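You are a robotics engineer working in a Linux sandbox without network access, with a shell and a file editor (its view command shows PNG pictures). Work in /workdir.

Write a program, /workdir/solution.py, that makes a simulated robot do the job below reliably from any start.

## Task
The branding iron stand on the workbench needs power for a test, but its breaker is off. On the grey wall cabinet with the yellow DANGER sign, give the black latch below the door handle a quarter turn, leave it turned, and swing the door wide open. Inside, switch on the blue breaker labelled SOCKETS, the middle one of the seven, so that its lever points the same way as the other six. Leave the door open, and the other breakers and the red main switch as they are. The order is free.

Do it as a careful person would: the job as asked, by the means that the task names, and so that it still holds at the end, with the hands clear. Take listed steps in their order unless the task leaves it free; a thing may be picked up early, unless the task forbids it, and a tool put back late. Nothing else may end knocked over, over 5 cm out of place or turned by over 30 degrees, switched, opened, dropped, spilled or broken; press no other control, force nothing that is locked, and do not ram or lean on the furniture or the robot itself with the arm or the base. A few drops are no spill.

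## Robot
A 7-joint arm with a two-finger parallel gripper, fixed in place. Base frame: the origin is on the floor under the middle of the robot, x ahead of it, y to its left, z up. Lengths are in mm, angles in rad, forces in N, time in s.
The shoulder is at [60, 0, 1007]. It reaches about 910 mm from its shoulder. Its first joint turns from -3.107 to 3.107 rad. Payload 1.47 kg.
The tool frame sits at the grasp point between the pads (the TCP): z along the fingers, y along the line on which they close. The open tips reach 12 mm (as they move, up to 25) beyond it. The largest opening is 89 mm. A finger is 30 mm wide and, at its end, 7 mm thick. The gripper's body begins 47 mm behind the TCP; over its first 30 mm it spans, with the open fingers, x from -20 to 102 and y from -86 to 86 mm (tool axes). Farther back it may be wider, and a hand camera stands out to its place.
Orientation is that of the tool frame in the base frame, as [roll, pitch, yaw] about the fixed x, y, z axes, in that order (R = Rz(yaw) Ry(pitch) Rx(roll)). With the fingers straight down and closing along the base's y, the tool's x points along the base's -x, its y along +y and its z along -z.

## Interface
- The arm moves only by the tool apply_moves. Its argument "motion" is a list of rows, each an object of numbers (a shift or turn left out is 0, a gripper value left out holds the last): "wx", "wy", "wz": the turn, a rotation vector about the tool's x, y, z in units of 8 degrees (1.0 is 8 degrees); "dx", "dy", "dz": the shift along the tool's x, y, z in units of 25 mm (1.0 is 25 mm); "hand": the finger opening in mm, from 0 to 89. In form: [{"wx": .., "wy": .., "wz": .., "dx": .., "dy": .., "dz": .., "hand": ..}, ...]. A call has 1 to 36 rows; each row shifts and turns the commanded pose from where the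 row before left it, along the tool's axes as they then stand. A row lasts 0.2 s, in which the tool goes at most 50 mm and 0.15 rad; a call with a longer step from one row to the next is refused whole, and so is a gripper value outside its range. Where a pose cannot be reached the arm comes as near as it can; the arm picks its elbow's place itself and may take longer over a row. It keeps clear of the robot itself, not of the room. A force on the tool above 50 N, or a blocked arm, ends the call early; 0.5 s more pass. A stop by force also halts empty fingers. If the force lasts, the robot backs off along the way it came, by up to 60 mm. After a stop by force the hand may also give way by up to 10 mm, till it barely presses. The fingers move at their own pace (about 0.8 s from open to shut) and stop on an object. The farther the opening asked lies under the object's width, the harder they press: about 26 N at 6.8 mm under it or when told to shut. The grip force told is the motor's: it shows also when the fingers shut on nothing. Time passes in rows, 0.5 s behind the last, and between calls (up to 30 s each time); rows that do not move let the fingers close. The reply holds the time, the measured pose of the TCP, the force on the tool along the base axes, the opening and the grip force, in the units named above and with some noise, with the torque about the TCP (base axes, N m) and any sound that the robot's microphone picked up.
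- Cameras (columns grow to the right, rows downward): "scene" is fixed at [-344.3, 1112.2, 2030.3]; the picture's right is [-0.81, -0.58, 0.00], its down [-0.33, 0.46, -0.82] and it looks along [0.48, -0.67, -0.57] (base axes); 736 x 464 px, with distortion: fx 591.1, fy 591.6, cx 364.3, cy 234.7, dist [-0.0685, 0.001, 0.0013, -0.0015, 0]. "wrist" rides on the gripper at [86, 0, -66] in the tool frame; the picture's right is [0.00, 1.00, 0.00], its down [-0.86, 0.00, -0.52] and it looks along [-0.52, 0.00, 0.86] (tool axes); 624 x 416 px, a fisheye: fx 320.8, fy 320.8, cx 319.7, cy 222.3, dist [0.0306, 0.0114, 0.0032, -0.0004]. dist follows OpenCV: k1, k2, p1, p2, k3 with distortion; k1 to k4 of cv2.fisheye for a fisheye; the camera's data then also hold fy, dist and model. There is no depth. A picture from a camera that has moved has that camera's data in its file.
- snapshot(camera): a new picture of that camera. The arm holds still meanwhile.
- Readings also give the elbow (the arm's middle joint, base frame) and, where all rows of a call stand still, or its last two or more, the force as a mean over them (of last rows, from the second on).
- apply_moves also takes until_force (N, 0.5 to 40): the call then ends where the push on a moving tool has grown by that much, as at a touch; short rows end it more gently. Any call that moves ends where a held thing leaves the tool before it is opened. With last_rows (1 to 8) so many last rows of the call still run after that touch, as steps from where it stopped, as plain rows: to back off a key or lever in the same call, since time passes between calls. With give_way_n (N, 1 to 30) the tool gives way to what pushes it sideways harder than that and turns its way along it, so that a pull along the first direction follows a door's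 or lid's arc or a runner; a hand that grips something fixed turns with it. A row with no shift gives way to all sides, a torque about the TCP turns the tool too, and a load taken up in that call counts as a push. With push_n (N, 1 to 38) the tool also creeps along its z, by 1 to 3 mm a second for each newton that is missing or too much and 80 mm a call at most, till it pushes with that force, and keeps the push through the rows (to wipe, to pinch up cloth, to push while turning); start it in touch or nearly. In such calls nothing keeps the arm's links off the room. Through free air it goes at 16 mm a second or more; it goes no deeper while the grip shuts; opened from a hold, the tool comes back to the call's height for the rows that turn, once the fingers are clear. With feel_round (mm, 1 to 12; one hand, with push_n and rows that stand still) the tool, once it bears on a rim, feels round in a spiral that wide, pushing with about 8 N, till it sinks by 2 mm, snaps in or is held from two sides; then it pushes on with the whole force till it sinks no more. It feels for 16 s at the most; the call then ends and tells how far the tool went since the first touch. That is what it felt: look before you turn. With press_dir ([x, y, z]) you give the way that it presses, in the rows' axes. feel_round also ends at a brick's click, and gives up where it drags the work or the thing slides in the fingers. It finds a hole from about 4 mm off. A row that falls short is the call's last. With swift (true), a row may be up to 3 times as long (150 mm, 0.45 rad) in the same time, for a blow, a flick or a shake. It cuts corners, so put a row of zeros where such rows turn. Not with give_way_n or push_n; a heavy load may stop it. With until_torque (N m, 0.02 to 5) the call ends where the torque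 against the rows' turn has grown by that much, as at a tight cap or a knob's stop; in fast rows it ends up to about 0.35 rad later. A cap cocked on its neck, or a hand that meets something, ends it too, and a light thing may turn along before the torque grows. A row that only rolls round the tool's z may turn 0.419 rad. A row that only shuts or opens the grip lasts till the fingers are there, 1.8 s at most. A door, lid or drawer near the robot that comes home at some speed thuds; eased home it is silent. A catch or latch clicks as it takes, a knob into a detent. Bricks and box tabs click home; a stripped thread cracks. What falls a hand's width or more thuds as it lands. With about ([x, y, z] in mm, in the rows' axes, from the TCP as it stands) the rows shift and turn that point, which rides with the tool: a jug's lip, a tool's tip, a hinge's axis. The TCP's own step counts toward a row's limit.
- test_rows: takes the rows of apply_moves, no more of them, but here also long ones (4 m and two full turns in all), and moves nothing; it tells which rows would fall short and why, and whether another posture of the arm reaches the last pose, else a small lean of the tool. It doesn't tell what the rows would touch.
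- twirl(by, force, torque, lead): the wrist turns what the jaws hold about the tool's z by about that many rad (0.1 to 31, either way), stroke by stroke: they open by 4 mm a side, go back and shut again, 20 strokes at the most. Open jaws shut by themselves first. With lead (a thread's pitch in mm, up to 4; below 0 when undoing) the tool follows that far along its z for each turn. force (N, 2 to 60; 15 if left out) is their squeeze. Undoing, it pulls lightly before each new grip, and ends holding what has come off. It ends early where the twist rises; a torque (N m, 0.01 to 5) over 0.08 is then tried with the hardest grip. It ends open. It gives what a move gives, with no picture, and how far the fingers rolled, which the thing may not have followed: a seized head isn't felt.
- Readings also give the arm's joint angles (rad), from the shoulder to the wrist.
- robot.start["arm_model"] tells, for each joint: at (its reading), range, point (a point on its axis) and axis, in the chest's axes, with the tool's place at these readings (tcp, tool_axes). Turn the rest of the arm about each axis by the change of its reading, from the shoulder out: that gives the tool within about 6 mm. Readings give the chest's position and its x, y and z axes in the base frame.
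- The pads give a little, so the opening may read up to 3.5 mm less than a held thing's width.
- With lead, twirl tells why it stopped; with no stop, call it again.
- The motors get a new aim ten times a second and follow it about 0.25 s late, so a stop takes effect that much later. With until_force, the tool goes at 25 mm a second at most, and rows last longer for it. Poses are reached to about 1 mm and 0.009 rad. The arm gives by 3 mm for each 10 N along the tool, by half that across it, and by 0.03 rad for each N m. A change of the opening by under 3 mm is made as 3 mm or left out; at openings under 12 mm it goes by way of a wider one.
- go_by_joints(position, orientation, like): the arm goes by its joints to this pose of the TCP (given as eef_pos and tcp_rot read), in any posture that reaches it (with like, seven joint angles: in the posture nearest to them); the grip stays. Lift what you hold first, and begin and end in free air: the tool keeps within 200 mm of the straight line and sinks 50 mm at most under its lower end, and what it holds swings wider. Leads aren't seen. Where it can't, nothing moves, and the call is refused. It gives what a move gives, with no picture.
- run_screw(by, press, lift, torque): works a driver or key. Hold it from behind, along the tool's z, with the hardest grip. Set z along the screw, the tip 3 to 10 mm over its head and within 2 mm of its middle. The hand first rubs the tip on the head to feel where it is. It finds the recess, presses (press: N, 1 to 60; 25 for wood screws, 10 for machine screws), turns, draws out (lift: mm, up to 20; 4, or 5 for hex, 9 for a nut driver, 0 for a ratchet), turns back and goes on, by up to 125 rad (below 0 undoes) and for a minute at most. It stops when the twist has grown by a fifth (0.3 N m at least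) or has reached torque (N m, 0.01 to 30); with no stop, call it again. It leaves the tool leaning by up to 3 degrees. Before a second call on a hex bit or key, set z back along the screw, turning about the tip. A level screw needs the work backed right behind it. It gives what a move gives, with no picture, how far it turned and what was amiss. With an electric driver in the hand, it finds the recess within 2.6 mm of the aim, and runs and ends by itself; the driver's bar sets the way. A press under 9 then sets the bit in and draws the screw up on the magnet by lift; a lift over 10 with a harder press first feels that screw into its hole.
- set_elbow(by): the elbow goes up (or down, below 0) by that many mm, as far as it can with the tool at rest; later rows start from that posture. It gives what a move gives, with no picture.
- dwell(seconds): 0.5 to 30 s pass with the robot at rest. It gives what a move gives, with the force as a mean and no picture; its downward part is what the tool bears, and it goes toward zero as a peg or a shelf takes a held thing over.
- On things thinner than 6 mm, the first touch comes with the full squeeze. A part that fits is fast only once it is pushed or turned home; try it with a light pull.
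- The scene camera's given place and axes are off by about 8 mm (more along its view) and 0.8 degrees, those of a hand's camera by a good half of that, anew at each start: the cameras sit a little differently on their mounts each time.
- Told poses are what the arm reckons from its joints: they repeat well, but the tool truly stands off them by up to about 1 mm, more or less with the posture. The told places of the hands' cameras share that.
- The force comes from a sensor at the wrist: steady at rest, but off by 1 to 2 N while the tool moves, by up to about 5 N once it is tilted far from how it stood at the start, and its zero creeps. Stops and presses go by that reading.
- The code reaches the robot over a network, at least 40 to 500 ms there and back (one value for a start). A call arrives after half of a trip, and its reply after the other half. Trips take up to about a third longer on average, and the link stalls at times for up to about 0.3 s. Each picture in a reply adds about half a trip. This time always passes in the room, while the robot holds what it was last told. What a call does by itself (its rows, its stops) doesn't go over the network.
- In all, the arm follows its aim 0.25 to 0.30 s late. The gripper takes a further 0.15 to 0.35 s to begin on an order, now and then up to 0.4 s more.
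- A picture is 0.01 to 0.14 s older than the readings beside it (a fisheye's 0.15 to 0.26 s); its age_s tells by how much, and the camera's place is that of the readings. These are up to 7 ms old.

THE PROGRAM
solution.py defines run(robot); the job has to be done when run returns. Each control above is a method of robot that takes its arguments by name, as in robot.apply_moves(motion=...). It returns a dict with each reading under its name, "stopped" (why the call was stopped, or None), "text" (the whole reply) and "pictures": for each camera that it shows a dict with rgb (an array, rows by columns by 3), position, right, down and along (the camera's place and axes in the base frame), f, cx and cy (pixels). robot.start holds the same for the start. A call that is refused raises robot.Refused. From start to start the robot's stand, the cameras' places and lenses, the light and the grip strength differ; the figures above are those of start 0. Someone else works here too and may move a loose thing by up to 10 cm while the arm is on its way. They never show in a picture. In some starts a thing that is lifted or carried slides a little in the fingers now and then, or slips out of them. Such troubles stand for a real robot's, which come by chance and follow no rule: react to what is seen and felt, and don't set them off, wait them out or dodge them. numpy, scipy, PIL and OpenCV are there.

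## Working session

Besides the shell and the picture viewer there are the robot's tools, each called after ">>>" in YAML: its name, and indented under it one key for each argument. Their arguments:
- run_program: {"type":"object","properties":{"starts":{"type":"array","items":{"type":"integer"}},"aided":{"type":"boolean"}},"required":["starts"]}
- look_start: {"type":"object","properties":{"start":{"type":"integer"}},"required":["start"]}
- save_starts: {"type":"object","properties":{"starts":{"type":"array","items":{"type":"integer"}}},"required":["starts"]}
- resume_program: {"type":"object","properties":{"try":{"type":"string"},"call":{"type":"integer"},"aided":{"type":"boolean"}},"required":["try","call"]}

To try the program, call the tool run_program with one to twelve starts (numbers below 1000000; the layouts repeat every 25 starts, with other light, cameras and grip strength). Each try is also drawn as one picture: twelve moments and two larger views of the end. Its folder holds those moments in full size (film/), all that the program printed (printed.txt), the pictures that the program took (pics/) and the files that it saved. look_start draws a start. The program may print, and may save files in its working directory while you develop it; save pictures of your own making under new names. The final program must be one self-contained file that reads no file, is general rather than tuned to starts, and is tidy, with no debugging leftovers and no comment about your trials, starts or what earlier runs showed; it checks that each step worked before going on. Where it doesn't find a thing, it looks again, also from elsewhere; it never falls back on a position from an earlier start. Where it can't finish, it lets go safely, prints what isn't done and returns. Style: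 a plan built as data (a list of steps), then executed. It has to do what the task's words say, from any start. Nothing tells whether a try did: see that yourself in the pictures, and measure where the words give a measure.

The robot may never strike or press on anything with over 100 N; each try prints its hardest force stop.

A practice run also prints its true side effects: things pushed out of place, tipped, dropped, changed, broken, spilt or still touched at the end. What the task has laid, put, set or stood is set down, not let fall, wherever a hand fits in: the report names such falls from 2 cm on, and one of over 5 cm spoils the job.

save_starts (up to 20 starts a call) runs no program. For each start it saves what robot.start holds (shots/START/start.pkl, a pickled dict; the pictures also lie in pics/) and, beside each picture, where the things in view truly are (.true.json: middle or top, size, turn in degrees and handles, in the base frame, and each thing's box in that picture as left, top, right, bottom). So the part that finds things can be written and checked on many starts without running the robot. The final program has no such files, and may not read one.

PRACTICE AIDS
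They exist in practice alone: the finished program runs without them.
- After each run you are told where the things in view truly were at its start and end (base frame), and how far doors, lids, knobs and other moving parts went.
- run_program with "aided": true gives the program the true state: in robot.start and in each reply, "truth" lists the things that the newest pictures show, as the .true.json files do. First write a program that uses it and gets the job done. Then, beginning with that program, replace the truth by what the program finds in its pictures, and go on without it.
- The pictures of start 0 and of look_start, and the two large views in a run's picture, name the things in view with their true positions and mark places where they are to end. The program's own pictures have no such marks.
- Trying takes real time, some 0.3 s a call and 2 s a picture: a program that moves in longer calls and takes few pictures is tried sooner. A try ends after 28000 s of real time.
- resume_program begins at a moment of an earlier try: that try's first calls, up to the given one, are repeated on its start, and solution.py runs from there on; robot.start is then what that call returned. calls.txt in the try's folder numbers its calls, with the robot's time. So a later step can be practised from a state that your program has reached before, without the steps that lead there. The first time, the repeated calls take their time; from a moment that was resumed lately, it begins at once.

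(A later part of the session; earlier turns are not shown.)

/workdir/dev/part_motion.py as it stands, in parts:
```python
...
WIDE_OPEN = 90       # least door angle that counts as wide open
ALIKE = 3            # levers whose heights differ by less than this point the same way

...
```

View /workdir/runs/025_start25006/film.png

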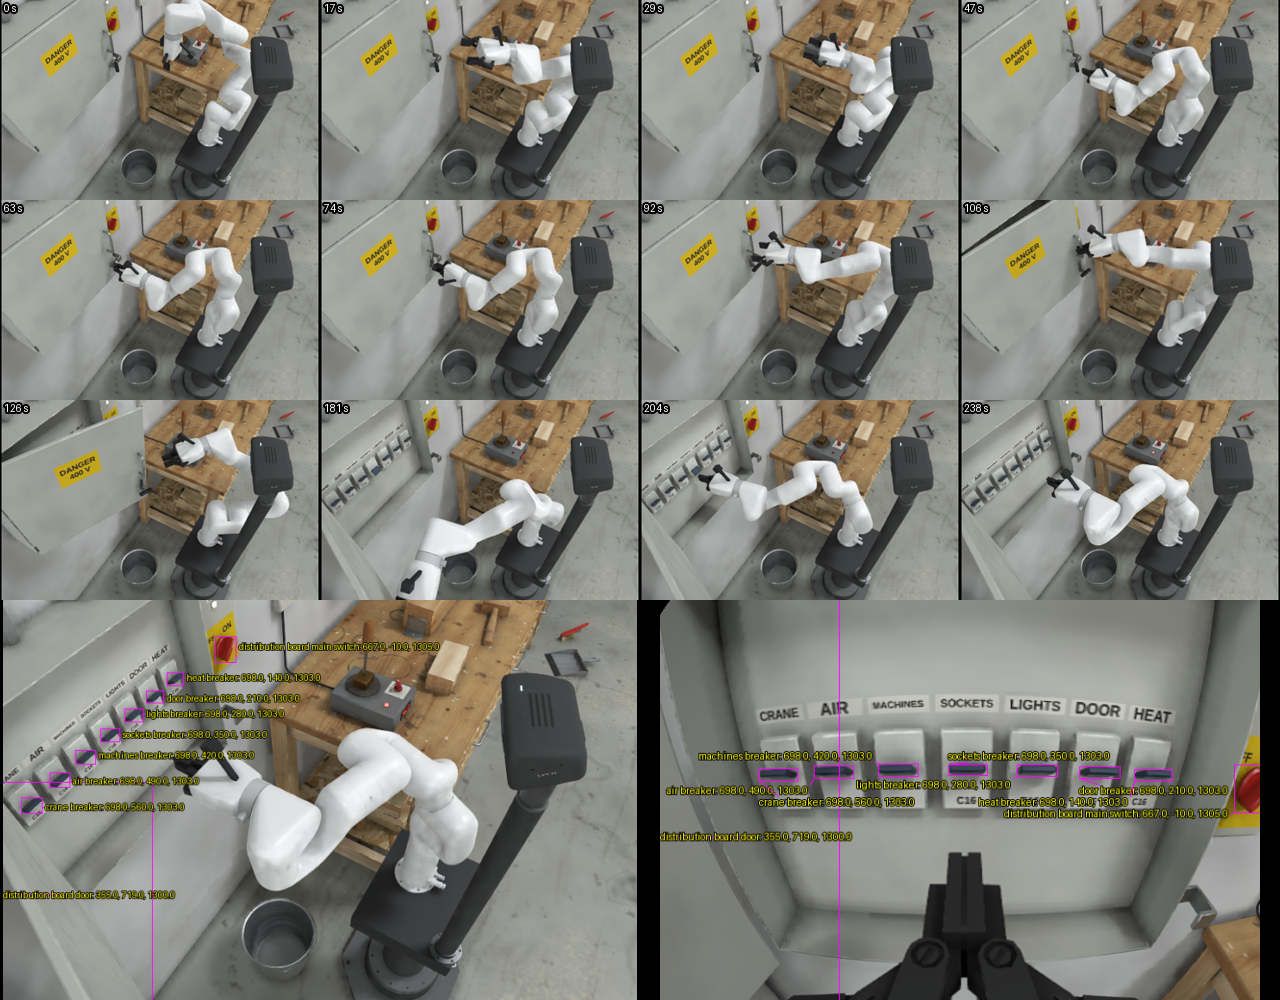

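```bash
cd /workdir/dev; sed -i 's/^ALIKE = 3 /ALIKE = 4 /' part_motion.py; cat part_motion.py part_see.py part_job.py > ../solution.py; cp ../solution.py final_v2.py; md5sum ../solution.py; wc -l ../solution.py; python -m pyflakes ../solution.py 2>&1 | head; awk 'length>112' ../solution.py; cat part_see.py
```

```text
6a96ae2fc74459824605170f42e50ff6  ../solution.py
660 ../solution.py
python3.13: No module named pyflakes

# ------------------------------------------------------------------ pictures

class View:
    """A picture of the wrist camera, scaled so that the cabinet's grey is about one."""

    def __init__(self, picture):
        rgb = cv2.GaussianBlur(np.asarray(picture["rgb"], np.float32), (0, 0), 0.8)
        self.red, self.green, self.blue = (rgb / np.median(rgb, axis=(0, 1))).transpose(2, 0, 1)
        self.grey = (self.red + self.green + self.blue) / 3
        self.black = ndimage.grey_opening(np.maximum(self.red, self.grey), size=5) < BLACK  # without glints
        self.position = np.array(picture["position"], float)
        self.axes = np.array([picture["right"], picture["down"], picture["along"]], float)
        self.matrix = np.array([[picture["f"], 0, picture["cx"]],
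                                [0, picture["fy"], picture["cy"]], [0, 0, 1]], float)
        self.distortion = np.array(picture["dist"], float)

    def rays(self, pixels):
        """Unit directions, in the base frame, of pixels given as (column, row)."""
        flat = cv2.fisheye.undistortPoints(np.array(pixels, float).reshape(-1, 1, 2),
                                           self.matrix, self.distortion)[:, 0]
        rays = np.c_[flat, np.ones(len(flat))] @ self.axes
        return rays / np.linalg.norm(rays, axis=1, keepdims=True)

    def sample(self, image, points):
        """An image's values where points appear in it; NaN for those out of view."""
        local = (points.reshape(-1, 3) - self.position) @ self.axes.T
        flat = local[:, :2] / np.maximum(local[:, 2:], 1e-3)
        pixels = cv2.fisheye.distortPoints(flat[:, None], self.matrix, self.distortion)[:, 0]
        values = ndimage.map_coordinates(image, pixels.T[::-1], order=1, cval=np.nan, output=float)
        return values.reshape(points.shape[:-1])


def grid(rights, outs, heights):
    return np.stack(np.meshgrid(rights, outs, heights, indexing="ij"), axis=-1).astype(float)


def patches(mask, least):
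    """The connected parts of a mask that have a least size, the largest first."""
    labels, _ = ndimage.label(mask)
    sizes = np.bincount(labels.ravel())
    return [labels == label for label in np.argsort(-sizes) if label and sizes[label] >= least]


def meet(origins, rays):
    """The point nearest to some rays."""
    rays = rays / np.linalg.norm(rays, axis=1, keepdims=True)
    across = np.eye(3) - np.einsum("ni,nj->nij", rays, rays)
    return np.linalg.lstsq(across.reshape(-1, 3), np.einsum("nij,nj->ni", across, origins).ravel(),
                           rcond=None)[0]


def carve(views, masks, points):
    """Which points are masked in all the views that show them, and in two at least."""
    hand = ndimage.binary_dilation(np.all([view.black for view in views], axis=0), iterations=4)
    seen = np.array([view.sample(np.where(hand, np.nan, mask), points) for view, mask in zip(views, masks)])
    return (np.sum(seen >= 0.5, axis=0) >= 2) & ~np.any(seen < 0.5, axis=0)


def sign_rim(view):
    """Rays along the rim of the yellow sign.  The main switch's yellow plate has red on it."""
    yellow = (view.blue < 0.55 * view.green) & (view.red < 1.45 * view.green) & (view.green > 0.4)
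    for patch in patches(ndimage.binary_fill_holes(yellow), 800):
        pixels = np.argwhere(patch).astype(np.int32)
        whole = len(pixels) == patch[2:-2, 2:-2].sum()
        solid = len(pixels) > 0.9 * cv2.contourArea(cv2.convexHull(pixels))
        if whole and solid and np.mean(view.red[patch] > 2.2 * view.green[patch]) < 0.02:
            rim = ndimage.binary_dilation(patch) & ~ndimage.binary_erosion(patch)
            return view.rays(np.argwhere(rim)[:, ::-1])
    return None


def find_sign(views):
    """The upright plane in which the sign is a rectangle, with its origin in the sign's middle."""
    rims = [(view.position, rays) for view in views if (rays := sign_rim(view)) is not None]
    if len(rims) < 2:
        return None
    middle = meet([origin for origin, _ in rims], [rays.mean(axis=0) for _, rays in rims])

    def spans(panel):
        places = []
        for origin, rays in rims:
            eye, rays = panel.place(origin), rays @ panel.axes().T
            places.append(eye - rays * (eye[1] / rays[:, 1:2]))
        return np.abs(np.concatenate(places)[:, ::2])

    def misfit(sign):
        return np.max(spans(Panel(sign[:3], sign[3])) - sign[4:], axis=1)

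    guesses = [np.r_[middle, heading, np.percentile(spans(Panel(middle, heading)), 85, axis=0)]
               for heading in range(-30, 91, 10)]
    fit = optimize.least_squares(misfit, min(guesses, key=lambda guess: np.abs(misfit(guess)).mean()),
                                 loss="soft_l1")
    return Panel(fit.x[:3], fit.x[3]) if np.median(np.abs(fit.fun)) < 2 else None


def find_latch(views, door, near, spread, step):
    """The middle of the upright black bar that stands off the door, within a spread of a place.

    Only upright runs of black are kept, which leaves out the latch's level tongue.
    """
    span = np.arange(-spread, spread + 1, step)
    places = grid(near[0] + span, np.arange(16, 80, step), near[2] + span)
    black = carve(views, [view.black for view in views], door.point(places))
    for bar in patches(ndimage.binary_opening(black, np.ones((1, 1, 36 // step))), 4000 / step ** 3):
        slab = places[bar][np.abs(places[bar][:, 1] - places[bar][:, 1].mean()) <= step]
        width, _, height = np.ptp(slab, axis=0)
        if width < 40 and height < 110:
            return places[bar].mean(axis=0)
    return None


def find_hinge(views, door, mirror):
    """How far right the small dark hinges sit; they about mirror the latch across the sign."""
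    places = grid(mirror + np.arange(-100, 20, 2), np.arange(-12, 17, 4), np.arange(-400, 200, 4))
    marks = [view.grey < 0.8 * ndimage.grey_closing(view.grey, size=11) for view in views]
    for hinge in patches(carve(views, marks, door.point(places)), 12):
        if 15 < np.ptp(places[hinge][:, 2]) < 80:
            return places[hinge][:, 0].mean()
    return mirror


def find_door(views):
    """The door, with its origin on the hinge, and the places of its sign and its latch."""
    sign = find_sign(views)
    latch = sign and find_latch(views, sign, (250, 0, -250), spread=200, step=4)
    if latch is None:
        return None
    hinge = np.array([find_hinge(views, sign, -latch[0]), 0, 0])
    return Panel(sign.point(hinge), sign.heading), -hinge, latch - hinge


def find_handle(views, door, latch):
    """The middle of the upright bar above the latch, which is darker than the door at both edges."""
    places = grid(latch[0] + np.arange(-30, 31), np.arange(18, 66), latch[2] + np.arange(50, 260, 4))
    points, edges = door.point(places), []
    for view in views:
        across = np.cross(points - view.position, UP)
        across /= np.linalg.norm(across, axis=-1, keepdims=True)
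        for side in (-across, across):
            inner = view.sample(view.grey, points + side * (HANDLE_RADIUS - 1.2))
            outer = view.sample(view.grey, points + side * (HANDLE_RADIUS + 1.2))
            edges.append(np.clip(np.nan_to_num(outer - inner), -0.1, 0.2))
    contrast = np.mean(edges, axis=0)
    right, out = np.unravel_index(contrast.sum(axis=2).argmax(), contrast.shape[:2])
    profile = ndimage.uniform_filter1d(contrast[right, out], 3)
    bars = patches(profile > max(0.03, 0.4 * profile.max()), 15)
    return places[right, out, bars[0]].mean(axis=0) if bars else None


def find_fittings(views, door, near):
    """The places of the latch and of the handle above it."""
    latch = find_latch(views, door, near, spread=50, step=2)
    handle = None if latch is None else find_handle(views, door, latch)
    return None if handle is None else (latch, handle)


def latch_tilt(view, door, latch):
    """By how much the latch's bar is turned anticlockwise from upright; None if it is not in sight.

    The bar reaches out both ways from its axle, unlike the tongue behind it.
    """
    offsets = grid(np.arange(-36, 37), [0], np.arange(-36, 37))
    black = view.sample(view.black * 1.0, door.point(latch + offsets)) > 0.5
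    bars = patches(black & black[::-1, :, ::-1], 300)
    if not bars:
        return None
    right, _, up = np.linalg.eigh(np.cov(offsets[bars[0]].T))[1][:, -1]
    return (np.degrees(np.arctan2(-right, up)) + 45) % 180 - 45


def find_levers(views, door):
    """The places of the seven blue levers, from left to right."""
    origins, rays = [], []
    for view in views:
        blue = cv2.GaussianBlur(view.blue - 1.1 * view.red, (0, 0), 1.0) > 0.055
        levers = patches(blue, 25)
        if len(levers) >= 7:
            origins.append(view.position)
            rays.append(view.rays(sorted(ndimage.center_of_mass(lever)[::-1] for lever in levers[:7])))
    if len(origins) < 2:
        return None
    places = np.array([door.place(meet(origins, each)) for each in np.swapaxes(rays, 0, 1)])
    gaps = np.diff(places[:, 0])
    in_a_row = np.ptp(gaps) < 0.25 * gaps.mean() and np.ptp(places[:, 1:], axis=0).max() < 35
    return places if in_a_row and places[:, 1].max() < 0 else None
```

>>> run_program:
  starts: [50000,51001,52002,53003,54004,55005,56006,57007,58008,59009,60010,61011]

```text
start 50000: the program ran to its end; ended at 246 s after 141 calls; force stops 0; side effects: none; picture: runs/026_start50000/film.png
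truly, at the start (base frame, mm): distribution board door latch middle [596.0, 98.0, 1150.0], turned to -0.0 degrees (shut 0.0, open 90.0); distribution board door middle [630.0, 349.0, 1300.0], turned to 0.0 degrees (shut 0.0, open 110.0); distribution board main switch middle [667.0, -10.0, 1305.0], turned to 90.0 degrees (shut 0.0, open 90.0)
truly, at the end (base frame, mm): distribution board door middle [355.0, 719.0, 1300.0], turned to 110.0 degrees (shut 0.0, open 110.0); sockets breaker middle [698.0, 350.0, 1303.0], turned to 30.0 degrees (shut -30.0, open 30.0); lights breaker middle [698.0, 280.0, 1303.0], turned to 30.0 degrees (shut -30.0, open 30.0); machines breaker middle [698.0, 420.0, 1303.0], turned to 30.0 degrees (shut -30.0, open 30.0); door breaker middle [698.0, 210.0, 1303.0], turned to 30.0 degrees (shut -30.0, open 30.0); air breaker middle [698.0, 490.0, 1303.0], turned to 30.0 degrees (shut -30.0, open 30.0); heat breaker middle [698.0, 140.0, 1303.0], turned to 30.0 degrees (shut -30.0, open 30.0); crane breaker middle [698.0, 560.0, 1303.0], turned to 30.0 degrees (shut -30.0, open 30.0); distribution board main switch middle [667.0, -10.0, 1305.0], turned to 90.0 degrees (shut 0.0, open 90.0)
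truly, parts that move: distribution board door latch turns from 0 (shut) to 90 (open) degrees: -0 at the start, -0 to 90 on the way, 90 at the end; distribution board door turns from 0 (shut) to 110 (open) degrees: 0 at the start, 0 to 110 on the way, 110 at the end; distribution board main switch turns from 0 (shut) to 90 (open) degrees: 90 at the start, 90 to 90 on the way, 90 at the end; sockets breaker turns from -30 (shut) to 30 (open) degrees: -30 at the start, -30 to 30 on the way, 30 at the end; machines breaker turns from -30 (shut) to 30 (open) degrees: 30 at the start, 30 to 30 on the way, 30 at the end; air breaker turns from -30 (shut) to 30 (open) degrees: 30 at the start, 30 to 30 on the way, 30 at the end; lights breaker turns from -30 (shut) to 30 (open) degrees: 30 at the start, 30 to 30 on the way, 30 at the end; crane breaker turns from -30 (shut) to 30 (open) degrees: 30 at the start, 30 to 30 on the way, 30 at the end
The latch is turned, the door stands wide open and the SOCKETS breaker is on.

start 51001: the program ran to its end; ended at 257 s after 139 calls; force stops 0; side effects: none; picture: runs/026_start51001/film.png
truly, at the start (base frame, mm): distribution board door latch middle [496.0, 98.0, 1150.0], turned to -0.0 degrees (shut 0.0, open 90.0); distribution board door middle [530.0, 349.0, 1300.0], turned to 0.0 degrees (shut 0.0, open 110.0); distribution board main switch middle [567.0, -10.0, 1305.0], turned to 90.0 degrees (shut 0.0, open 90.0)
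truly, at the end (base frame, mm): distribution board door middle [255.0, 719.0, 1300.0], turned to 110.0 degrees (shut 0.0, open 110.0); sockets breaker middle [598.0, 350.0, 1303.0], turned to 30.0 degrees (shut -30.0, open 30.0); lights breaker middle [598.0, 280.0, 1303.0], turned to 30.0 degrees (shut -30.0, open 30.0); machines breaker middle [598.0, 420.0, 1303.0], turned to 30.0 degrees (shut -30.0, open 30.0); door breaker middle [598.0, 210.0, 1303.0], turned to 30.0 degrees (shut -30.0, open 30.0); air breaker middle [598.0, 490.0, 1303.0], turned to 30.0 degrees (shut -30.0, open 30.0); heat breaker middle [598.0, 140.0, 1303.0], turned to 30.0 degrees (shut -30.0, open 30.0); crane breaker middle [598.0, 560.0, 1303.0], turned to 30.0 degrees (shut -30.0, open 30.0); distribution board main switch middle [567.0, -10.0, 1305.0], turned to 90.0 degrees (shut 0.0, open 90.0)
truly, parts that move: distribution board door latch turns from 0 (shut) to 90 (open) degrees: -0 at the start, -0 to 90 on the way, 90 at the end; distribution board door turns from 0 (shut) to 110 (open) degrees: 0 at the start, 0 to 110 on the way, 110 at the end; distribution board main switch turns from 0 (shut) to 90 (open) degrees: 90 at the start, 90 to 90 on the way, 90 at the end; sockets breaker turns from -30 (shut) to 30 (open) degrees: -30 at the start, -30 to 30 on the way, 30 at the end; machines breaker turns from -30 (shut) to 30 (open) degrees: 30 at the start, 30 to 30 on the way, 30 at the end; air breaker turns from -30 (shut) to 30 (open) degrees: 30 at the start, 30 to 30 on the way, 30 at the end; lights breaker turns from -30 (shut) to 30 (open) degrees: 30 at the start, 30 to 30 on the way, 30 at the end; crane breaker turns from -30 (shut) to 30 (open) degrees: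 30 at the start, 30 to 30 on the way, 30 at the end
The latch is turned, the door stands wide open and the SOCKETS breaker is on.

start 52002: the program ran to its end; ended at 239 s after 136 calls; force stops 0; side effects: none; picture: runs/026_start52002/film.png
truly, at the start (base frame, mm): distribution board door latch middle [546.0, 98.0, 1150.0], turned to -0.0 degrees (shut 0.0, open 90.0); distribution board door middle [580.0, 349.0, 1300.0], turned to 0.0 degrees (shut 0.0, open 110.0); distribution board main switch middle [617.0, -10.0, 1305.0], turned to 90.0 degrees (shut 0.0, open 90.0)
truly, at the end (base frame, mm): distribution board door middle [305.0, 719.0, 1300.0], turned to 110.0 degrees (shut 0.0, open 110.0); sockets breaker middle [648.0, 350.0, 1303.0], turned to 30.0 degrees (shut -30.0, open 30.0); machines breaker middle [648.0, 420.0, 1303.0], turned to 30.0 degrees (shut -30.0, open 30.0); lights breaker middle [648.0, 280.0, 1303.0], turned to 30.0 degrees (shut -30.0, open 30.0); air breaker middle [648.0, 490.0, 1303.0], turned to 30.0 degrees (shut -30.0, open 30.0); door breaker middle [648.0, 210.0, 1303.0], turned to 30.0 degrees (shut -30.0, open 30.0); crane breaker middle [648.0, 560.0, 1303.0], turned to 30.0 degrees (shut -30.0, open 30.0); heat breaker middle [648.0, 140.0, 1303.0], turned to 30.0 degrees (shut -30.0, open 30.0); distribution board main switch middle [617.0, -10.0, 1305.0], turned to 90.0 degrees (shut 0.0, open 90.0)
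truly, parts that move: distribution board door latch turns from 0 (shut) to 90 (open) degrees: -0 at the start, -0 to 90 on the way, 90 at the end; distribution board door turns from 0 (shut) to 110 (open) degrees: 0 at the start, 0 to 110 on the way, 110 at the end; distribution board main switch turns from 0 (shut) to 90 (open) degrees: 90 at the start, 90 to 90 on the way, 90 at the end; sockets breaker turns from -30 (shut) to 30 (open) degrees: -30 at the start, -30 to 30 on the way, 30 at the end; machines breaker turns from -30 (shut) to 30 (open) degrees: 30 at the start, 30 to 30 on the way, 30 at the end; air breaker turns from -30 (shut) to 30 (open) degrees: 30 at the start, 30 to 30 on the way, 30 at the end; lights breaker turns from -30 (shut) to 30 (open) degrees: 30 at the start, 30 to 30 on the way, 30 at the end; crane breaker turns from -30 (shut) to 30 (open) degrees: 30 at the start, 30 to 30 on the way, 30 at the end
The latch is turned, the door stands wide open and the SOCKETS breaker is on.

start 53003: the program ran to its end; ended at 233 s after 140 calls; force stops 0; side effects: none; picture: runs/026_start53003/film.png
truly, at the start (base frame, mm): distribution board door latch middle [596.0, 98.0, 1150.0], turned to -0.0 degrees (shut 0.0, open 90.0); distribution board door middle [630.0, 349.0, 1300.0], turned to 0.0 degrees (shut 0.0, open 110.0); distribution board main switch middle [667.0, -10.0, 1305.0], turned to 90.0 degrees (shut 0.0, open 90.0)
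truly, at the end (base frame, mm): distribution board door middle [355.0, 719.0, 1300.0], turned to 110.0 degrees (shut 0.0, open 110.0); sockets breaker middle [698.0, 350.0, 1303.0], turned to 30.0 degrees (shut -30.0, open 30.0); machines breaker middle [698.0, 420.0, 1303.0], turned to 30.0 degrees (shut -30.0, open 30.0); lights breaker middle [698.0, 280.0, 1303.0], turned to 30.0 degrees (shut -30.0, open 30.0); air breaker middle [698.0, 490.0, 1303.0], turned to 30.0 degrees (shut -30.0, open 30.0); door breaker middle [698.0, 210.0, 1303.0], turned to 30.0 degrees (shut -30.0, open 30.0); crane breaker middle [698.0, 560.0, 1303.0], turned to 30.0 degrees (shut -30.0, open 30.0); heat breaker middle [698.0, 140.0, 1303.0], turned to 30.0 degrees (shut -30.0, open 30.0); distribution board main switch middle [667.0, -10.0, 1305.0], turned to 90.0 degrees (shut 0.0, open 90.0)
truly, parts that move: distribution board door latch turns from 0 (shut) to 90 (open) degrees: -0 at the start, -0 to 90 on the way, 90 at the end; distribution board door turns from 0 (shut) to 110 (open) degrees: 0 at the start, 0 to 110 on the way, 110 at the end; distribution board main switch turns from 0 (shut) to 90 (open) degrees: 90 at the start, 90 to 90 on the way, 90 at the end; sockets breaker turns from -30 (shut) to 30 (open) degrees: -30 at the start, -30 to 30 on the way, 30 at the end; machines breaker turns from -30 (shut) to 30 (open) degrees: 30 at the start, 30 to 30 on the way, 30 at the end; air breaker turns from -30 (shut) to 30 (open) degrees: 30 at the start, 30 to 30 on the way, 30 at the end; lights breaker turns from -30 (shut) to 30 (open) degrees: 30 at the start, 30 to 30 on the way, 30 at the end; crane breaker turns from -30 (shut) to 30 (open) degrees: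 30 at the start, 30 to 30 on the way, 30 at the end
The latch is turned, the door stands wide open and the SOCKETS breaker is on.

start 54004: the program ran to its end; ended at 245 s after 139 calls; force stops 0; side effects: none; picture: runs/026_start54004/film.png
truly, at the start (base frame, mm): distribution board door latch middle [496.0, 98.0, 1150.0], turned to -0.0 degrees (shut 0.0, open 90.0); distribution board door middle [530.0, 349.0, 1300.0], turned to 0.0 degrees (shut 0.0, open 110.0); distribution board main switch middle [567.0, -10.0, 1305.0], turned to 90.0 degrees (shut 0.0, open 90.0)
truly, at the end (base frame, mm): distribution board door middle [255.0, 719.0, 1300.0], turned to 110.0 degrees (shut 0.0, open 110.0); sockets breaker middle [598.0, 350.0, 1303.0], turned to 30.0 degrees (shut -30.0, open 30.0); machines breaker middle [598.0, 420.0, 1303.0], turned to 30.0 degrees (shut -30.0, open 30.0); lights breaker middle [598.0, 280.0, 1303.0], turned to 30.0 degrees (shut -30.0, open 30.0); air breaker middle [598.0, 490.0, 1303.0], turned to 30.0 degrees (shut -30.0, open 30.0); door breaker middle [598.0, 210.0, 1303.0], turned to 30.0 degrees (shut -30.0, open 30.0); crane breaker middle [598.0, 560.0, 1303.0], turned to 30.0 degrees (shut -30.0, open 30.0); heat breaker middle [598.0, 140.0, 1303.0], turned to 30.0 degrees (shut -30.0, open 30.0); distribution board main switch middle [567.0, -10.0, 1305.0], turned to 90.0 degrees (shut 0.0, open 90.0)
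truly, parts that move: distribution board door latch turns from 0 (shut) to 90 (open) degrees: -0 at the start, -0 to 90 on the way, 90 at the end; distribution board door turns from 0 (shut) to 110 (open) degrees: 0 at the start, 0 to 110 on the way, 110 at the end; distribution board main switch turns from 0 (shut) to 90 (open) degrees: 90 at the start, 90 to 90 on the way, 90 at the end; sockets breaker turns from -30 (shut) to 30 (open) degrees: -30 at the start, -30 to 30 on the way, 30 at the end; machines breaker turns from -30 (shut) to 30 (open) degrees: 30 at the start, 30 to 30 on the way, 30 at the end; air breaker turns from -30 (shut) to 30 (open) degrees: 30 at the start, 30 to 30 on the way, 30 at the end; lights breaker turns from -30 (shut) to 30 (open) degrees: 30 at the start, 30 to 30 on the way, 30 at the end; crane breaker turns from -30 (shut) to 30 (open) degrees: 30 at the start, 30 to 30 on the way, 30 at the end
The latch is turned, the door stands wide open and the SOCKETS breaker is on.

start 55005: the program ran to its end; ended at 229 s after 137 calls; force stops 0; side effects: none; picture: runs/026_start55005/film.png
truly, at the start (base frame, mm): distribution board door latch middle [546.0, 98.0, 1150.0], turned to -0.0 degrees (shut 0.0, open 90.0); distribution board door middle [580.0, 349.0, 1300.0], turned to 0.0 degrees (shut 0.0, open 110.0); distribution board main switch middle [617.0, -10.0, 1305.0], turned to 90.0 degrees (shut 0.0, open 90.0)
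truly, at the end (base frame, mm): distribution board door middle [305.0, 719.0, 1300.0], turned to 110.0 degrees (shut 0.0, open 110.0); sockets breaker middle [648.0, 350.0, 1303.0], turned to 30.0 degrees (shut -30.0, open 30.0); machines breaker middle [648.0, 420.0, 1303.0], turned to 30.0 degrees (shut -30.0, open 30.0); lights breaker middle [648.0, 280.0, 1303.0], turned to 30.0 degrees (shut -30.0, open 30.0); air breaker middle [648.0, 490.0, 1303.0], turned to 30.0 degrees (shut -30.0, open 30.0); door breaker middle [648.0, 210.0, 1303.0], turned to 30.0 degrees (shut -30.0, open 30.0); crane breaker middle [648.0, 560.0, 1303.0], turned to 30.0 degrees (shut -30.0, open 30.0); heat breaker middle [648.0, 140.0, 1303.0], turned to 30.0 degrees (shut -30.0, open 30.0); distribution board main switch middle [617.0, -10.0, 1305.0], turned to 90.0 degrees (shut 0.0, open 90.0)
truly, parts that move: distribution board door latch turns from 0 (shut) to 90 (open) degrees: -0 at the start, -0 to 90 on the way, 90 at the end; distribution board door turns from 0 (shut) to 110 (open) degrees: 0 at the start, 0 to 110 on the way, 110 at the end; distribution board main switch turns from 0 (shut) to 90 (open) degrees: 90 at the start, 90 to 90 on the way, 90 at the end; sockets breaker turns from -30 (shut) to 30 (open) degrees: -30 at the start, -30 to 30 on the way, 30 at the end; machines breaker turns from -30 (shut) to 30 (open) degrees: 30 at the start, 30 to 30 on the way, 30 at the end; air breaker turns from -30 (shut) to 30 (open) degrees: 30 at the start, 30 to 30 on the way, 30 at the end; lights breaker turns from -30 (shut) to 30 (open) degrees: 30 at the start, 30 to 30 on the way, 30 at the end; crane breaker turns from -30 (shut) to 30 (open) degrees: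 30 at the start, 30 to 30 on the way, 30 at the end
The latch is turned, the door stands wide open and the SOCKETS breaker is on.

start 56006: the program ran to its end; ended at 239 s after 144 calls; force stops 0; side effects: none; picture: runs/026_start56006/film.png
truly, at the start (base frame, mm): distribution board door latch middle [596.0, 98.0, 1150.0], turned to -0.0 degrees (shut 0.0, open 90.0); distribution board door middle [630.0, 349.0, 1300.0], turned to 0.0 degrees (shut 0.0, open 110.0); distribution board main switch middle [667.0, -10.0, 1305.0], turned to 90.0 degrees (shut 0.0, open 90.0)
truly, at the end (base frame, mm): distribution board door middle [355.0, 719.0, 1300.0], turned to 110.0 degrees (shut 0.0, open 110.0); sockets breaker middle [698.0, 350.0, 1303.0], turned to 30.0 degrees (shut -30.0, open 30.0); machines breaker middle [698.0, 420.0, 1303.0], turned to 30.0 degrees (shut -30.0, open 30.0); lights breaker middle [698.0, 280.0, 1303.0], turned to 30.0 degrees (shut -30.0, open 30.0); air breaker middle [698.0, 490.0, 1303.0], turned to 30.0 degrees (shut -30.0, open 30.0); door breaker middle [698.0, 210.0, 1303.0], turned to 30.0 degrees (shut -30.0, open 30.0); crane breaker middle [698.0, 560.0, 1303.0], turned to 30.0 degrees (shut -30.0, open 30.0); heat breaker middle [698.0, 140.0, 1303.0], turned to 30.0 degrees (shut -30.0, open 30.0); distribution board main switch middle [667.0, -10.0, 1305.0], turned to 90.0 degrees (shut 0.0, open 90.0)
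truly, parts that move: distribution board door latch turns from 0 (shut) to 90 (open) degrees: -0 at the start, -0 to 90 on the way, 90 at the end; distribution board door turns from 0 (shut) to 110 (open) degrees: 0 at the start, 0 to 110 on the way, 110 at the end; distribution board main switch turns from 0 (shut) to 90 (open) degrees: 90 at the start, 90 to 90 on the way, 90 at the end; sockets breaker turns from -30 (shut) to 30 (open) degrees: -30 at the start, -30 to 30 on the way, 30 at the end; machines breaker turns from -30 (shut) to 30 (open) degrees: 30 at the start, 30 to 30 on the way, 30 at the end; air breaker turns from -30 (shut) to 30 (open) degrees: 30 at the start, 30 to 30 on the way, 30 at the end; lights breaker turns from -30 (shut) to 30 (open) degrees: 30 at the start, 30 to 30 on the way, 30 at the end; crane breaker turns from -30 (shut) to 30 (open) degrees: 30 at the start, 30 to 30 on the way, 30 at the end
The latch is turned, the door stands wide open and the SOCKETS breaker is on.

start 57007: the program ran to its end; ended at 237 s after 137 calls; force stops 0; side effects: none; picture: runs/026_start57007/film.png
truly, at the start (base frame, mm): distribution board door latch middle [496.0, 98.0, 1150.0], turned to -0.0 degrees (shut 0.0, open 90.0); distribution board door middle [530.0, 349.0, 1300.0], turned to 0.0 degrees (shut 0.0, open 110.0); distribution board main switch middle [567.0, -10.0, 1305.0], turned to 90.0 degrees (shut 0.0, open 90.0)
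truly, at the end (base frame, mm): distribution board door middle [255.0, 719.0, 1300.0], turned to 110.0 degrees (shut 0.0, open 110.0); sockets breaker middle [598.0, 350.0, 1303.0], turned to 30.0 degrees (shut -30.0, open 30.0); machines breaker middle [598.0, 420.0, 1303.0], turned to 30.0 degrees (shut -30.0, open 30.0); lights breaker middle [598.0, 280.0, 1303.0], turned to 30.0 degrees (shut -30.0, open 30.0); air breaker middle [598.0, 490.0, 1303.0], turned to 30.0 degrees (shut -30.0, open 30.0); door breaker middle [598.0, 210.0, 1303.0], turned to 30.0 degrees (shut -30.0, open 30.0); crane breaker middle [598.0, 560.0, 1303.0], turned to 30.0 degrees (shut -30.0, open 30.0); heat breaker middle [598.0, 140.0, 1303.0], turned to 30.0 degrees (shut -30.0, open 30.0); distribution board main switch middle [567.0, -10.0, 1305.0], turned to 90.0 degrees (shut 0.0, open 90.0)
truly, parts that move: distribution board door latch turns from 0 (shut) to 90 (open) degrees: -0 at the start, -0 to 90 on the way, 90 at the end; distribution board door turns from 0 (shut) to 110 (open) degrees: 0 at the start, 0 to 110 on the way, 110 at the end; distribution board main switch turns from 0 (shut) to 90 (open) degrees: 90 at the start, 90 to 90 on the way, 90 at the end; sockets breaker turns from -30 (shut) to 30 (open) degrees: -30 at the start, -30 to 30 on the way, 30 at the end; machines breaker turns from -30 (shut) to 30 (open) degrees: 30 at the start, 30 to 30 on the way, 30 at the end; air breaker turns from -30 (shut) to 30 (open) degrees: 30 at the start, 30 to 30 on the way, 30 at the end; lights breaker turns from -30 (shut) to 30 (open) degrees: 30 at the start, 30 to 30 on the way, 30 at the end; crane breaker turns from -30 (shut) to 30 (open) degrees: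 30 at the start, 30 to 30 on the way, 30 at the end
The latch is turned, the door stands wide open and the SOCKETS breaker is on.

start 58008: the program ran to its end; ended at 235 s after 139 calls; force stops 0; side effects: none; picture: runs/026_start58008/film.png
truly, at the start (base frame, mm): distribution board door latch middle [546.0, 98.0, 1150.0], turned to -0.0 degrees (shut 0.0, open 90.0); distribution board door middle [580.0, 349.0, 1300.0], turned to 0.0 degrees (shut 0.0, open 110.0); distribution board main switch middle [617.0, -10.0, 1305.0], turned to 90.0 degrees (shut 0.0, open 90.0)
truly, at the end (base frame, mm): distribution board door middle [305.0, 719.0, 1300.0], turned to 110.0 degrees (shut 0.0, open 110.0); sockets breaker middle [648.0, 350.0, 1303.0], turned to 30.0 degrees (shut -30.0, open 30.0); machines breaker middle [648.0, 420.0, 1303.0], turned to 30.0 degrees (shut -30.0, open 30.0); lights breaker middle [648.0, 280.0, 1303.0], turned to 30.0 degrees (shut -30.0, open 30.0); air breaker middle [648.0, 490.0, 1303.0], turned to 30.0 degrees (shut -30.0, open 30.0); door breaker middle [648.0, 210.0, 1303.0], turned to 30.0 degrees (shut -30.0, open 30.0); crane breaker middle [648.0, 560.0, 1303.0], turned to 30.0 degrees (shut -30.0, open 30.0); heat breaker middle [648.0, 140.0, 1303.0], turned to 30.0 degrees (shut -30.0, open 30.0); distribution board main switch middle [617.0, -10.0, 1305.0], turned to 90.0 degrees (shut 0.0, open 90.0)
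truly, parts that move: distribution board door latch turns from 0 (shut) to 90 (open) degrees: -0 at the start, -0 to 90 on the way, 90 at the end; distribution board door turns from 0 (shut) to 110 (open) degrees: 0 at the start, 0 to 110 on the way, 110 at the end; distribution board main switch turns from 0 (shut) to 90 (open) degrees: 90 at the start, 90 to 90 on the way, 90 at the end; sockets breaker turns from -30 (shut) to 30 (open) degrees: -30 at the start, -30 to 30 on the way, 30 at the end; machines breaker turns from -30 (shut) to 30 (open) degrees: 30 at the start, 30 to 30 on the way, 30 at the end; air breaker turns from -30 (shut) to 30 (open) degrees: 30 at the start, 30 to 30 on the way, 30 at the end; lights breaker turns from -30 (shut) to 30 (open) degrees: 30 at the start, 30 to 30 on the way, 30 at the end; crane breaker turns from -30 (shut) to 30 (open) degrees: 30 at the start, 30 to 30 on the way, 30 at the end
The latch is turned, the door stands wide open and the SOCKETS breaker is on.

start 59009: the program ran to its end; ended at 239 s after 143 calls; force stops 0; side effects: none; picture: runs/026_start59009/film.png
truly, at the start (base frame, mm): distribution board door latch middle [596.0, 98.0, 1150.0], turned to -0.0 degrees (shut 0.0, open 90.0); distribution board door middle [630.0, 349.0, 1300.0], turned to 0.0 degrees (shut 0.0, open 110.0); distribution board main switch middle [667.0, -10.0, 1305.0], turned to 90.0 degrees (shut 0.0, open 90.0)
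truly, at the end (base frame, mm): distribution board door middle [355.0, 719.0, 1300.0], turned to 110.0 degrees (shut 0.0, open 110.0); sockets breaker middle [698.0, 350.0, 1303.0], turned to 30.0 degrees (shut -30.0, open 30.0); lights breaker middle [698.0, 280.0, 1303.0], turned to 30.0 degrees (shut -30.0, open 30.0); machines breaker middle [698.0, 420.0, 1303.0], turned to 30.0 degrees (shut -30.0, open 30.0); door breaker middle [698.0, 210.0, 1303.0], turned to 30.0 degrees (shut -30.0, open 30.0); air breaker middle [698.0, 490.0, 1303.0], turned to 30.0 degrees (shut -30.0, open 30.0); heat breaker middle [698.0, 140.0, 1303.0], turned to 30.0 degrees (shut -30.0, open 30.0); crane breaker middle [698.0, 560.0, 1303.0], turned to 30.0 degrees (shut -30.0, open 30.0); distribution board main switch middle [667.0, -10.0, 1305.0], turned to 90.0 degrees (shut 0.0, open 90.0)
truly, parts that move: distribution board door latch turns from 0 (shut) to 90 (open) degrees: -0 at the start, -0 to 90 on the way, 90 at the end; distribution board door turns from 0 (shut) to 110 (open) degrees: 0 at the start, 0 to 110 on the way, 110 at the end; distribution board main switch turns from 0 (shut) to 90 (open) degrees: 90 at the start, 90 to 90 on the way, 90 at the end; sockets breaker turns from -30 (shut) to 30 (open) degrees: -30 at the start, -30 to 30 on the way, 30 at the end; machines breaker turns from -30 (shut) to 30 (open) degrees: 30 at the start, 30 to 30 on the way, 30 at the end; air breaker turns from -30 (shut) to 30 (open) degrees: 30 at the start, 30 to 30 on the way, 30 at the end; lights breaker turns from -30 (shut) to 30 (open) degrees: 30 at the start, 30 to 30 on the way, 30 at the end; crane breaker turns from -30 (shut) to 30 (open) degrees: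 30 at the start, 30 to 30 on the way, 30 at the end
The latch is turned, the door stands wide open and the SOCKETS breaker is on.

start 60010: the program ran to its end; ended at 238 s after 138 calls; force stops 0; side effects: none; picture: runs/026_start60010/film.png
truly, at the start (base frame, mm): distribution board door latch middle [496.0, 98.0, 1150.0], turned to -0.0 degrees (shut 0.0, open 90.0); distribution board door middle [530.0, 349.0, 1300.0], turned to 0.0 degrees (shut 0.0, open 110.0); distribution board main switch middle [567.0, -10.0, 1305.0], turned to 90.0 degrees (shut 0.0, open 90.0)
truly, at the end (base frame, mm): distribution board door middle [255.0, 719.0, 1300.0], turned to 110.0 degrees (shut 0.0, open 110.0); sockets breaker middle [598.0, 350.0, 1303.0], turned to 30.0 degrees (shut -30.0, open 30.0); machines breaker middle [598.0, 420.0, 1303.0], turned to 30.0 degrees (shut -30.0, open 30.0); lights breaker middle [598.0, 280.0, 1303.0], turned to 30.0 degrees (shut -30.0, open 30.0); air breaker middle [598.0, 490.0, 1303.0], turned to 30.0 degrees (shut -30.0, open 30.0); door breaker middle [598.0, 210.0, 1303.0], turned to 30.0 degrees (shut -30.0, open 30.0); crane breaker middle [598.0, 560.0, 1303.0], turned to 30.0 degrees (shut -30.0, open 30.0); heat breaker middle [598.0, 140.0, 1303.0], turned to 30.0 degrees (shut -30.0, open 30.0); distribution board main switch middle [567.0, -10.0, 1305.0], turned to 90.0 degrees (shut 0.0, open 90.0)
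truly, parts that move: distribution board door latch turns from 0 (shut) to 90 (open) degrees: -0 at the start, -0 to 90 on the way, 90 at the end; distribution board door turns from 0 (shut) to 110 (open) degrees: 0 at the start, 0 to 110 on the way, 110 at the end; distribution board main switch turns from 0 (shut) to 90 (open) degrees: 90 at the start, 90 to 90 on the way, 90 at the end; sockets breaker turns from -30 (shut) to 30 (open) degrees: -30 at the start, -30 to 30 on the way, 30 at the end; machines breaker turns from -30 (shut) to 30 (open) degrees: 30 at the start, 30 to 30 on the way, 30 at the end; air breaker turns from -30 (shut) to 30 (open) degrees: 30 at the start, 30 to 30 on the way, 30 at the end; lights breaker turns from -30 (shut) to 30 (open) degrees: 30 at the start, 30 to 30 on the way, 30 at the end; crane breaker turns from -30 (shut) to 30 (open) degrees: 30 at the start, 30 to 30 on the way, 30 at the end
The latch is turned, the door stands wide open and the SOCKETS breaker is on.

start 61011: the program ran to its end; ended at 253 s after 141 calls; force stops 0; side effects: none; picture: runs/026_start61011/film.png
truly, at the start (base frame, mm): distribution board door latch middle [546.0, 98.0, 1150.0], turned to -0.0 degrees (shut 0.0, open 90.0); distribution board door middle [580.0, 349.0, 1300.0], turned to 0.0 degrees (shut 0.0, open 110.0); distribution board main switch middle [617.0, -10.0, 1305.0], turned to 90.0 degrees (shut 0.0, open 90.0)
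truly, at the end (base frame, mm): distribution board door middle [305.0, 719.0, 1300.0], turned to 110.0 degrees (shut 0.0, open 110.0); sockets breaker middle [648.0, 350.0, 1303.0], turned to 30.0 degrees (shut -30.0, open 30.0); machines breaker middle [648.0, 420.0, 1303.0], turned to 30.0 degrees (shut -30.0, open 30.0); lights breaker middle [648.0, 280.0, 1303.0], turned to 30.0 degrees (shut -30.0, open 30.0); air breaker middle [648.0, 490.0, 1303.0], turned to 30.0 degrees (shut -30.0, open 30.0); door breaker middle [648.0, 210.0, 1303.0], turned to 30.0 degrees (shut -30.0, open 30.0); crane breaker middle [648.0, 560.0, 1303.0], turned to 30.0 degrees (shut -30.0, open 30.0); heat breaker middle [648.0, 140.0, 1303.0], turned to 30.0 degrees (shut -30.0, open 30.0); distribution board main switch middle [617.0, -10.0, 1305.0], turned to 90.0 degrees (shut 0.0, open 90.0)
truly, parts that move: distribution board door latch turns from 0 (shut) to 90 (open) degrees: -0 at the start, -0 to 90 on the way, 90 at the end; distribution board door turns from 0 (shut) to 110 (open) degrees: 0 at the start, 0 to 110 on the way, 110 at the end; distribution board main switch turns from 0 (shut) to 90 (open) degrees: 90 at the start, 90 to 90 on the way, 90 at the end; sockets breaker turns from -30 (shut) to 30 (open) degrees: -30 at the start, -30 to 30 on the way, 30 at the end; machines breaker turns from -30 (shut) to 30 (open) degrees: 30 at the start, 30 to 30 on the way, 30 at the end; air breaker turns from -30 (shut) to 30 (open) degrees: 30 at the start, 30 to 30 on the way, 30 at the end; lights breaker turns from -30 (shut) to 30 (open) degrees: 30 at the start, 30 to 30 on the way, 30 at the end; crane breaker turns from -30 (shut) to 30 (open) degrees: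 30 at the start, 30 to 30 on the way, 30 at the end
The latch is turned, the door stands wide open and the SOCKETS breaker is on.
```

```bash
cd /workdir; md5sum solution.py dev/final_v2.py runs/026_start50000/solution.py; for d in runs/026*; do echo "$d $(grep -c snapshot $d/calls.txt) $(head -c 120 $d/printed.txt)"; done; grep -nE "open\(|print\(|truth|pickle|json" solution.py; ls runs | tail -3
```

```text
6a96ae2fc74459824605170f42e50ff6  solution.py
6a96ae2fc74459824605170f42e50ff6  dev/final_v2.py
6a96ae2fc74459824605170f42e50ff6  runs/026_start50000/solution.py
runs/026_start50000 13 The latch is turned, the door stands wide open and the SOCKETS breaker is on.
runs/026_start51001 13 The latch is turned, the door stands wide open and the SOCKETS breaker is on.
runs/026_start52002 13 The latch is turned, the door stands wide open and the SOCKETS breaker is on.
runs/026_start53003 13 The latch is turned, the door stands wide open and the SOCKETS breaker is on.
runs/026_start54004 13 The latch is turned, the door stands wide open and the SOCKETS breaker is on.
runs/026_start55005 13 The latch is turned, the door stands wide open and the SOCKETS breaker is on.
runs/026_start56006 13 The latch is turned, the door stands wide open and the SOCKETS breaker is on.
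runs/026_start57007 13 The latch is turned, the door stands wide open and the SOCKETS breaker is on.
runs/026_start58008 13 The latch is turned, the door stands wide open and the SOCKETS breaker is on.
runs/026_start59009 13 The latch is turned, the door stands wide open and the SOCKETS breaker is on.
runs/026_start60010 13 The latch is turned, the door stands wide open and the SOCKETS breaker is on.
runs/026_start61011 13 The latch is turned, the door stands wide open and the SOCKETS breaker is on.
622:            print(f"Could not draw the hand back: {trouble}.")
656:            print(f"Could not {step.what}: {trouble}.")
658:            print("Not done: " + "; ".join(left.what for left in PLAN[number:]) + ".")
660:    print("The latch is turned, the door stands wide open and the SOCKETS breaker is on.")
026_start59009
026_start60010
026_start61011
```

View /workdir/runs/026_start60010/film.png

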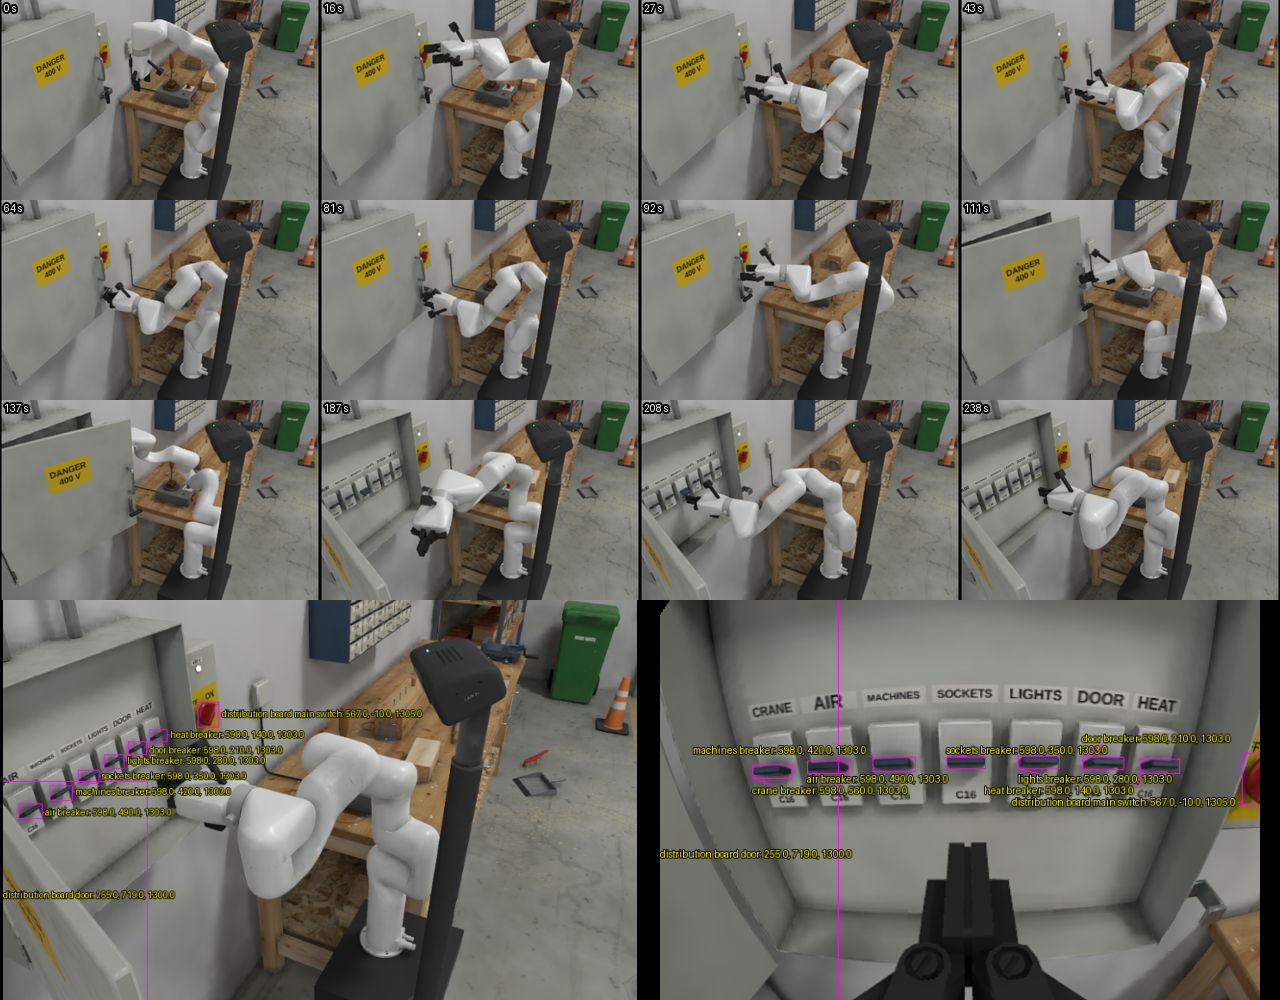

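```bash
cd /workdir; for d in runs/00[0-9]* runs/01[0-4]*; do echo "$d lines=$(wc -l < $d/solution.py) truth=$(grep -c truth $d/solution.py) calls=$(wc -l < $d/calls.txt) :: $(tail -1 $d/printed.txt | cut -c1-90)"; done; echo; for d in runs/01[6-9]* runs/02[015]*; do grep -q "breaker is on" $d/printed.txt && echo ok || echo "FAIL $d $(grep -m1 'Could not' $d/printed.txt | cut -c1-110)"; done | sort | uniq -c
```

```text
runs/002_start1 lines= truth= calls= :: 
runs/004_start1 lines=25 truth=1 calls=17 :: TEST every row is in reach {'stopped': None, 'every row is in reach': '', 'truth': [{'name
runs/005_start1 lines=29 truth=2 calls= :: Refused: it found no way there; nothing moved
runs/006_start1 lines=29 truth=2 calls=44 :: off t 47.5 p [ 256.4  150.6 1300. ] z [1. 0. 0.] x [-0. -0.  1.] q [0.979, -0.724, 0.499, 
runs/007_start1 lines=44 truth=4 calls=1 :: Refused: it found no way there; nothing moved
runs/008_start1 lines=15 truth=0 calls=7 ::     wanted [ 0.01 -0.7   0.04  1.78  0.01  1.72  0.05]
runs/009_start2 lines=21 truth=0 calls=17 :: end30 [ 0.8  -1.26 -0.03  2.32 -0.28  1.06  0.25] el [-122. -190. 1147.] wr [  68.   -9. 1
runs/010_start2 lines=28 truth=0 calls=19 ::    pred [ 0.5  -1.47  0.06  2.55  0.05  0.8   0.02] [ 255.88  138.42 1312.98]
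runs/011_start1 lines=43 truth=3 calls=103 :: look6 t 105.6 p [ 501.7  350.5 1299.8] z [ 0.96  0.26 -0.  ] x [0. 0. 1.] q [0.922, -0.016
runs/012_start1 lines=20 truth=1 calls=151 :: look6 t 141.5 p [ 501.6  350.2 1299.3] z [ 0.97  0.25 -0.  ] x [0. 0. 1.] q [0.88, -0.007,
runs/013_start1 lines=26 truth=2 calls=72 :: [{'name': 'distribution board door latch', 'centre': [496.0, 105.0, 1157.0], 'handles': [[
runs/014_start0 lines=429 truth=3 calls=141 ::   . snap [('rd door latch', 90.0), ('on board door', 110.0), ('ckets breaker', 30.0)]
runs/014_start2 lines=429 truth=3 calls=136 ::   . snap [('rd door latch', 90.0), ('on board door', 110.0), ('ckets breaker', 30.0)]

      1 FAIL runs/017_start4 Could not find the seven breakers: nothing of the kind can be made out.
      1 FAIL runs/019_start4 Could not pull the door ajar: forced.
      1 FAIL runs/021_start25006 Could not switch on the SOCKETS breaker: it did not work.
     38 okbash: runs/002_start1/solution.py: No such file or directory
grep: runs/002_start1/solution.py: No such file or directory
bash: runs/002_start1/calls.txt: No such file or directory
tail: cannot open 'runs/002_start1/printed.txt' for reading: No such file or directory
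bash: runs/005_start1/calls.txt: No such file or directory
```

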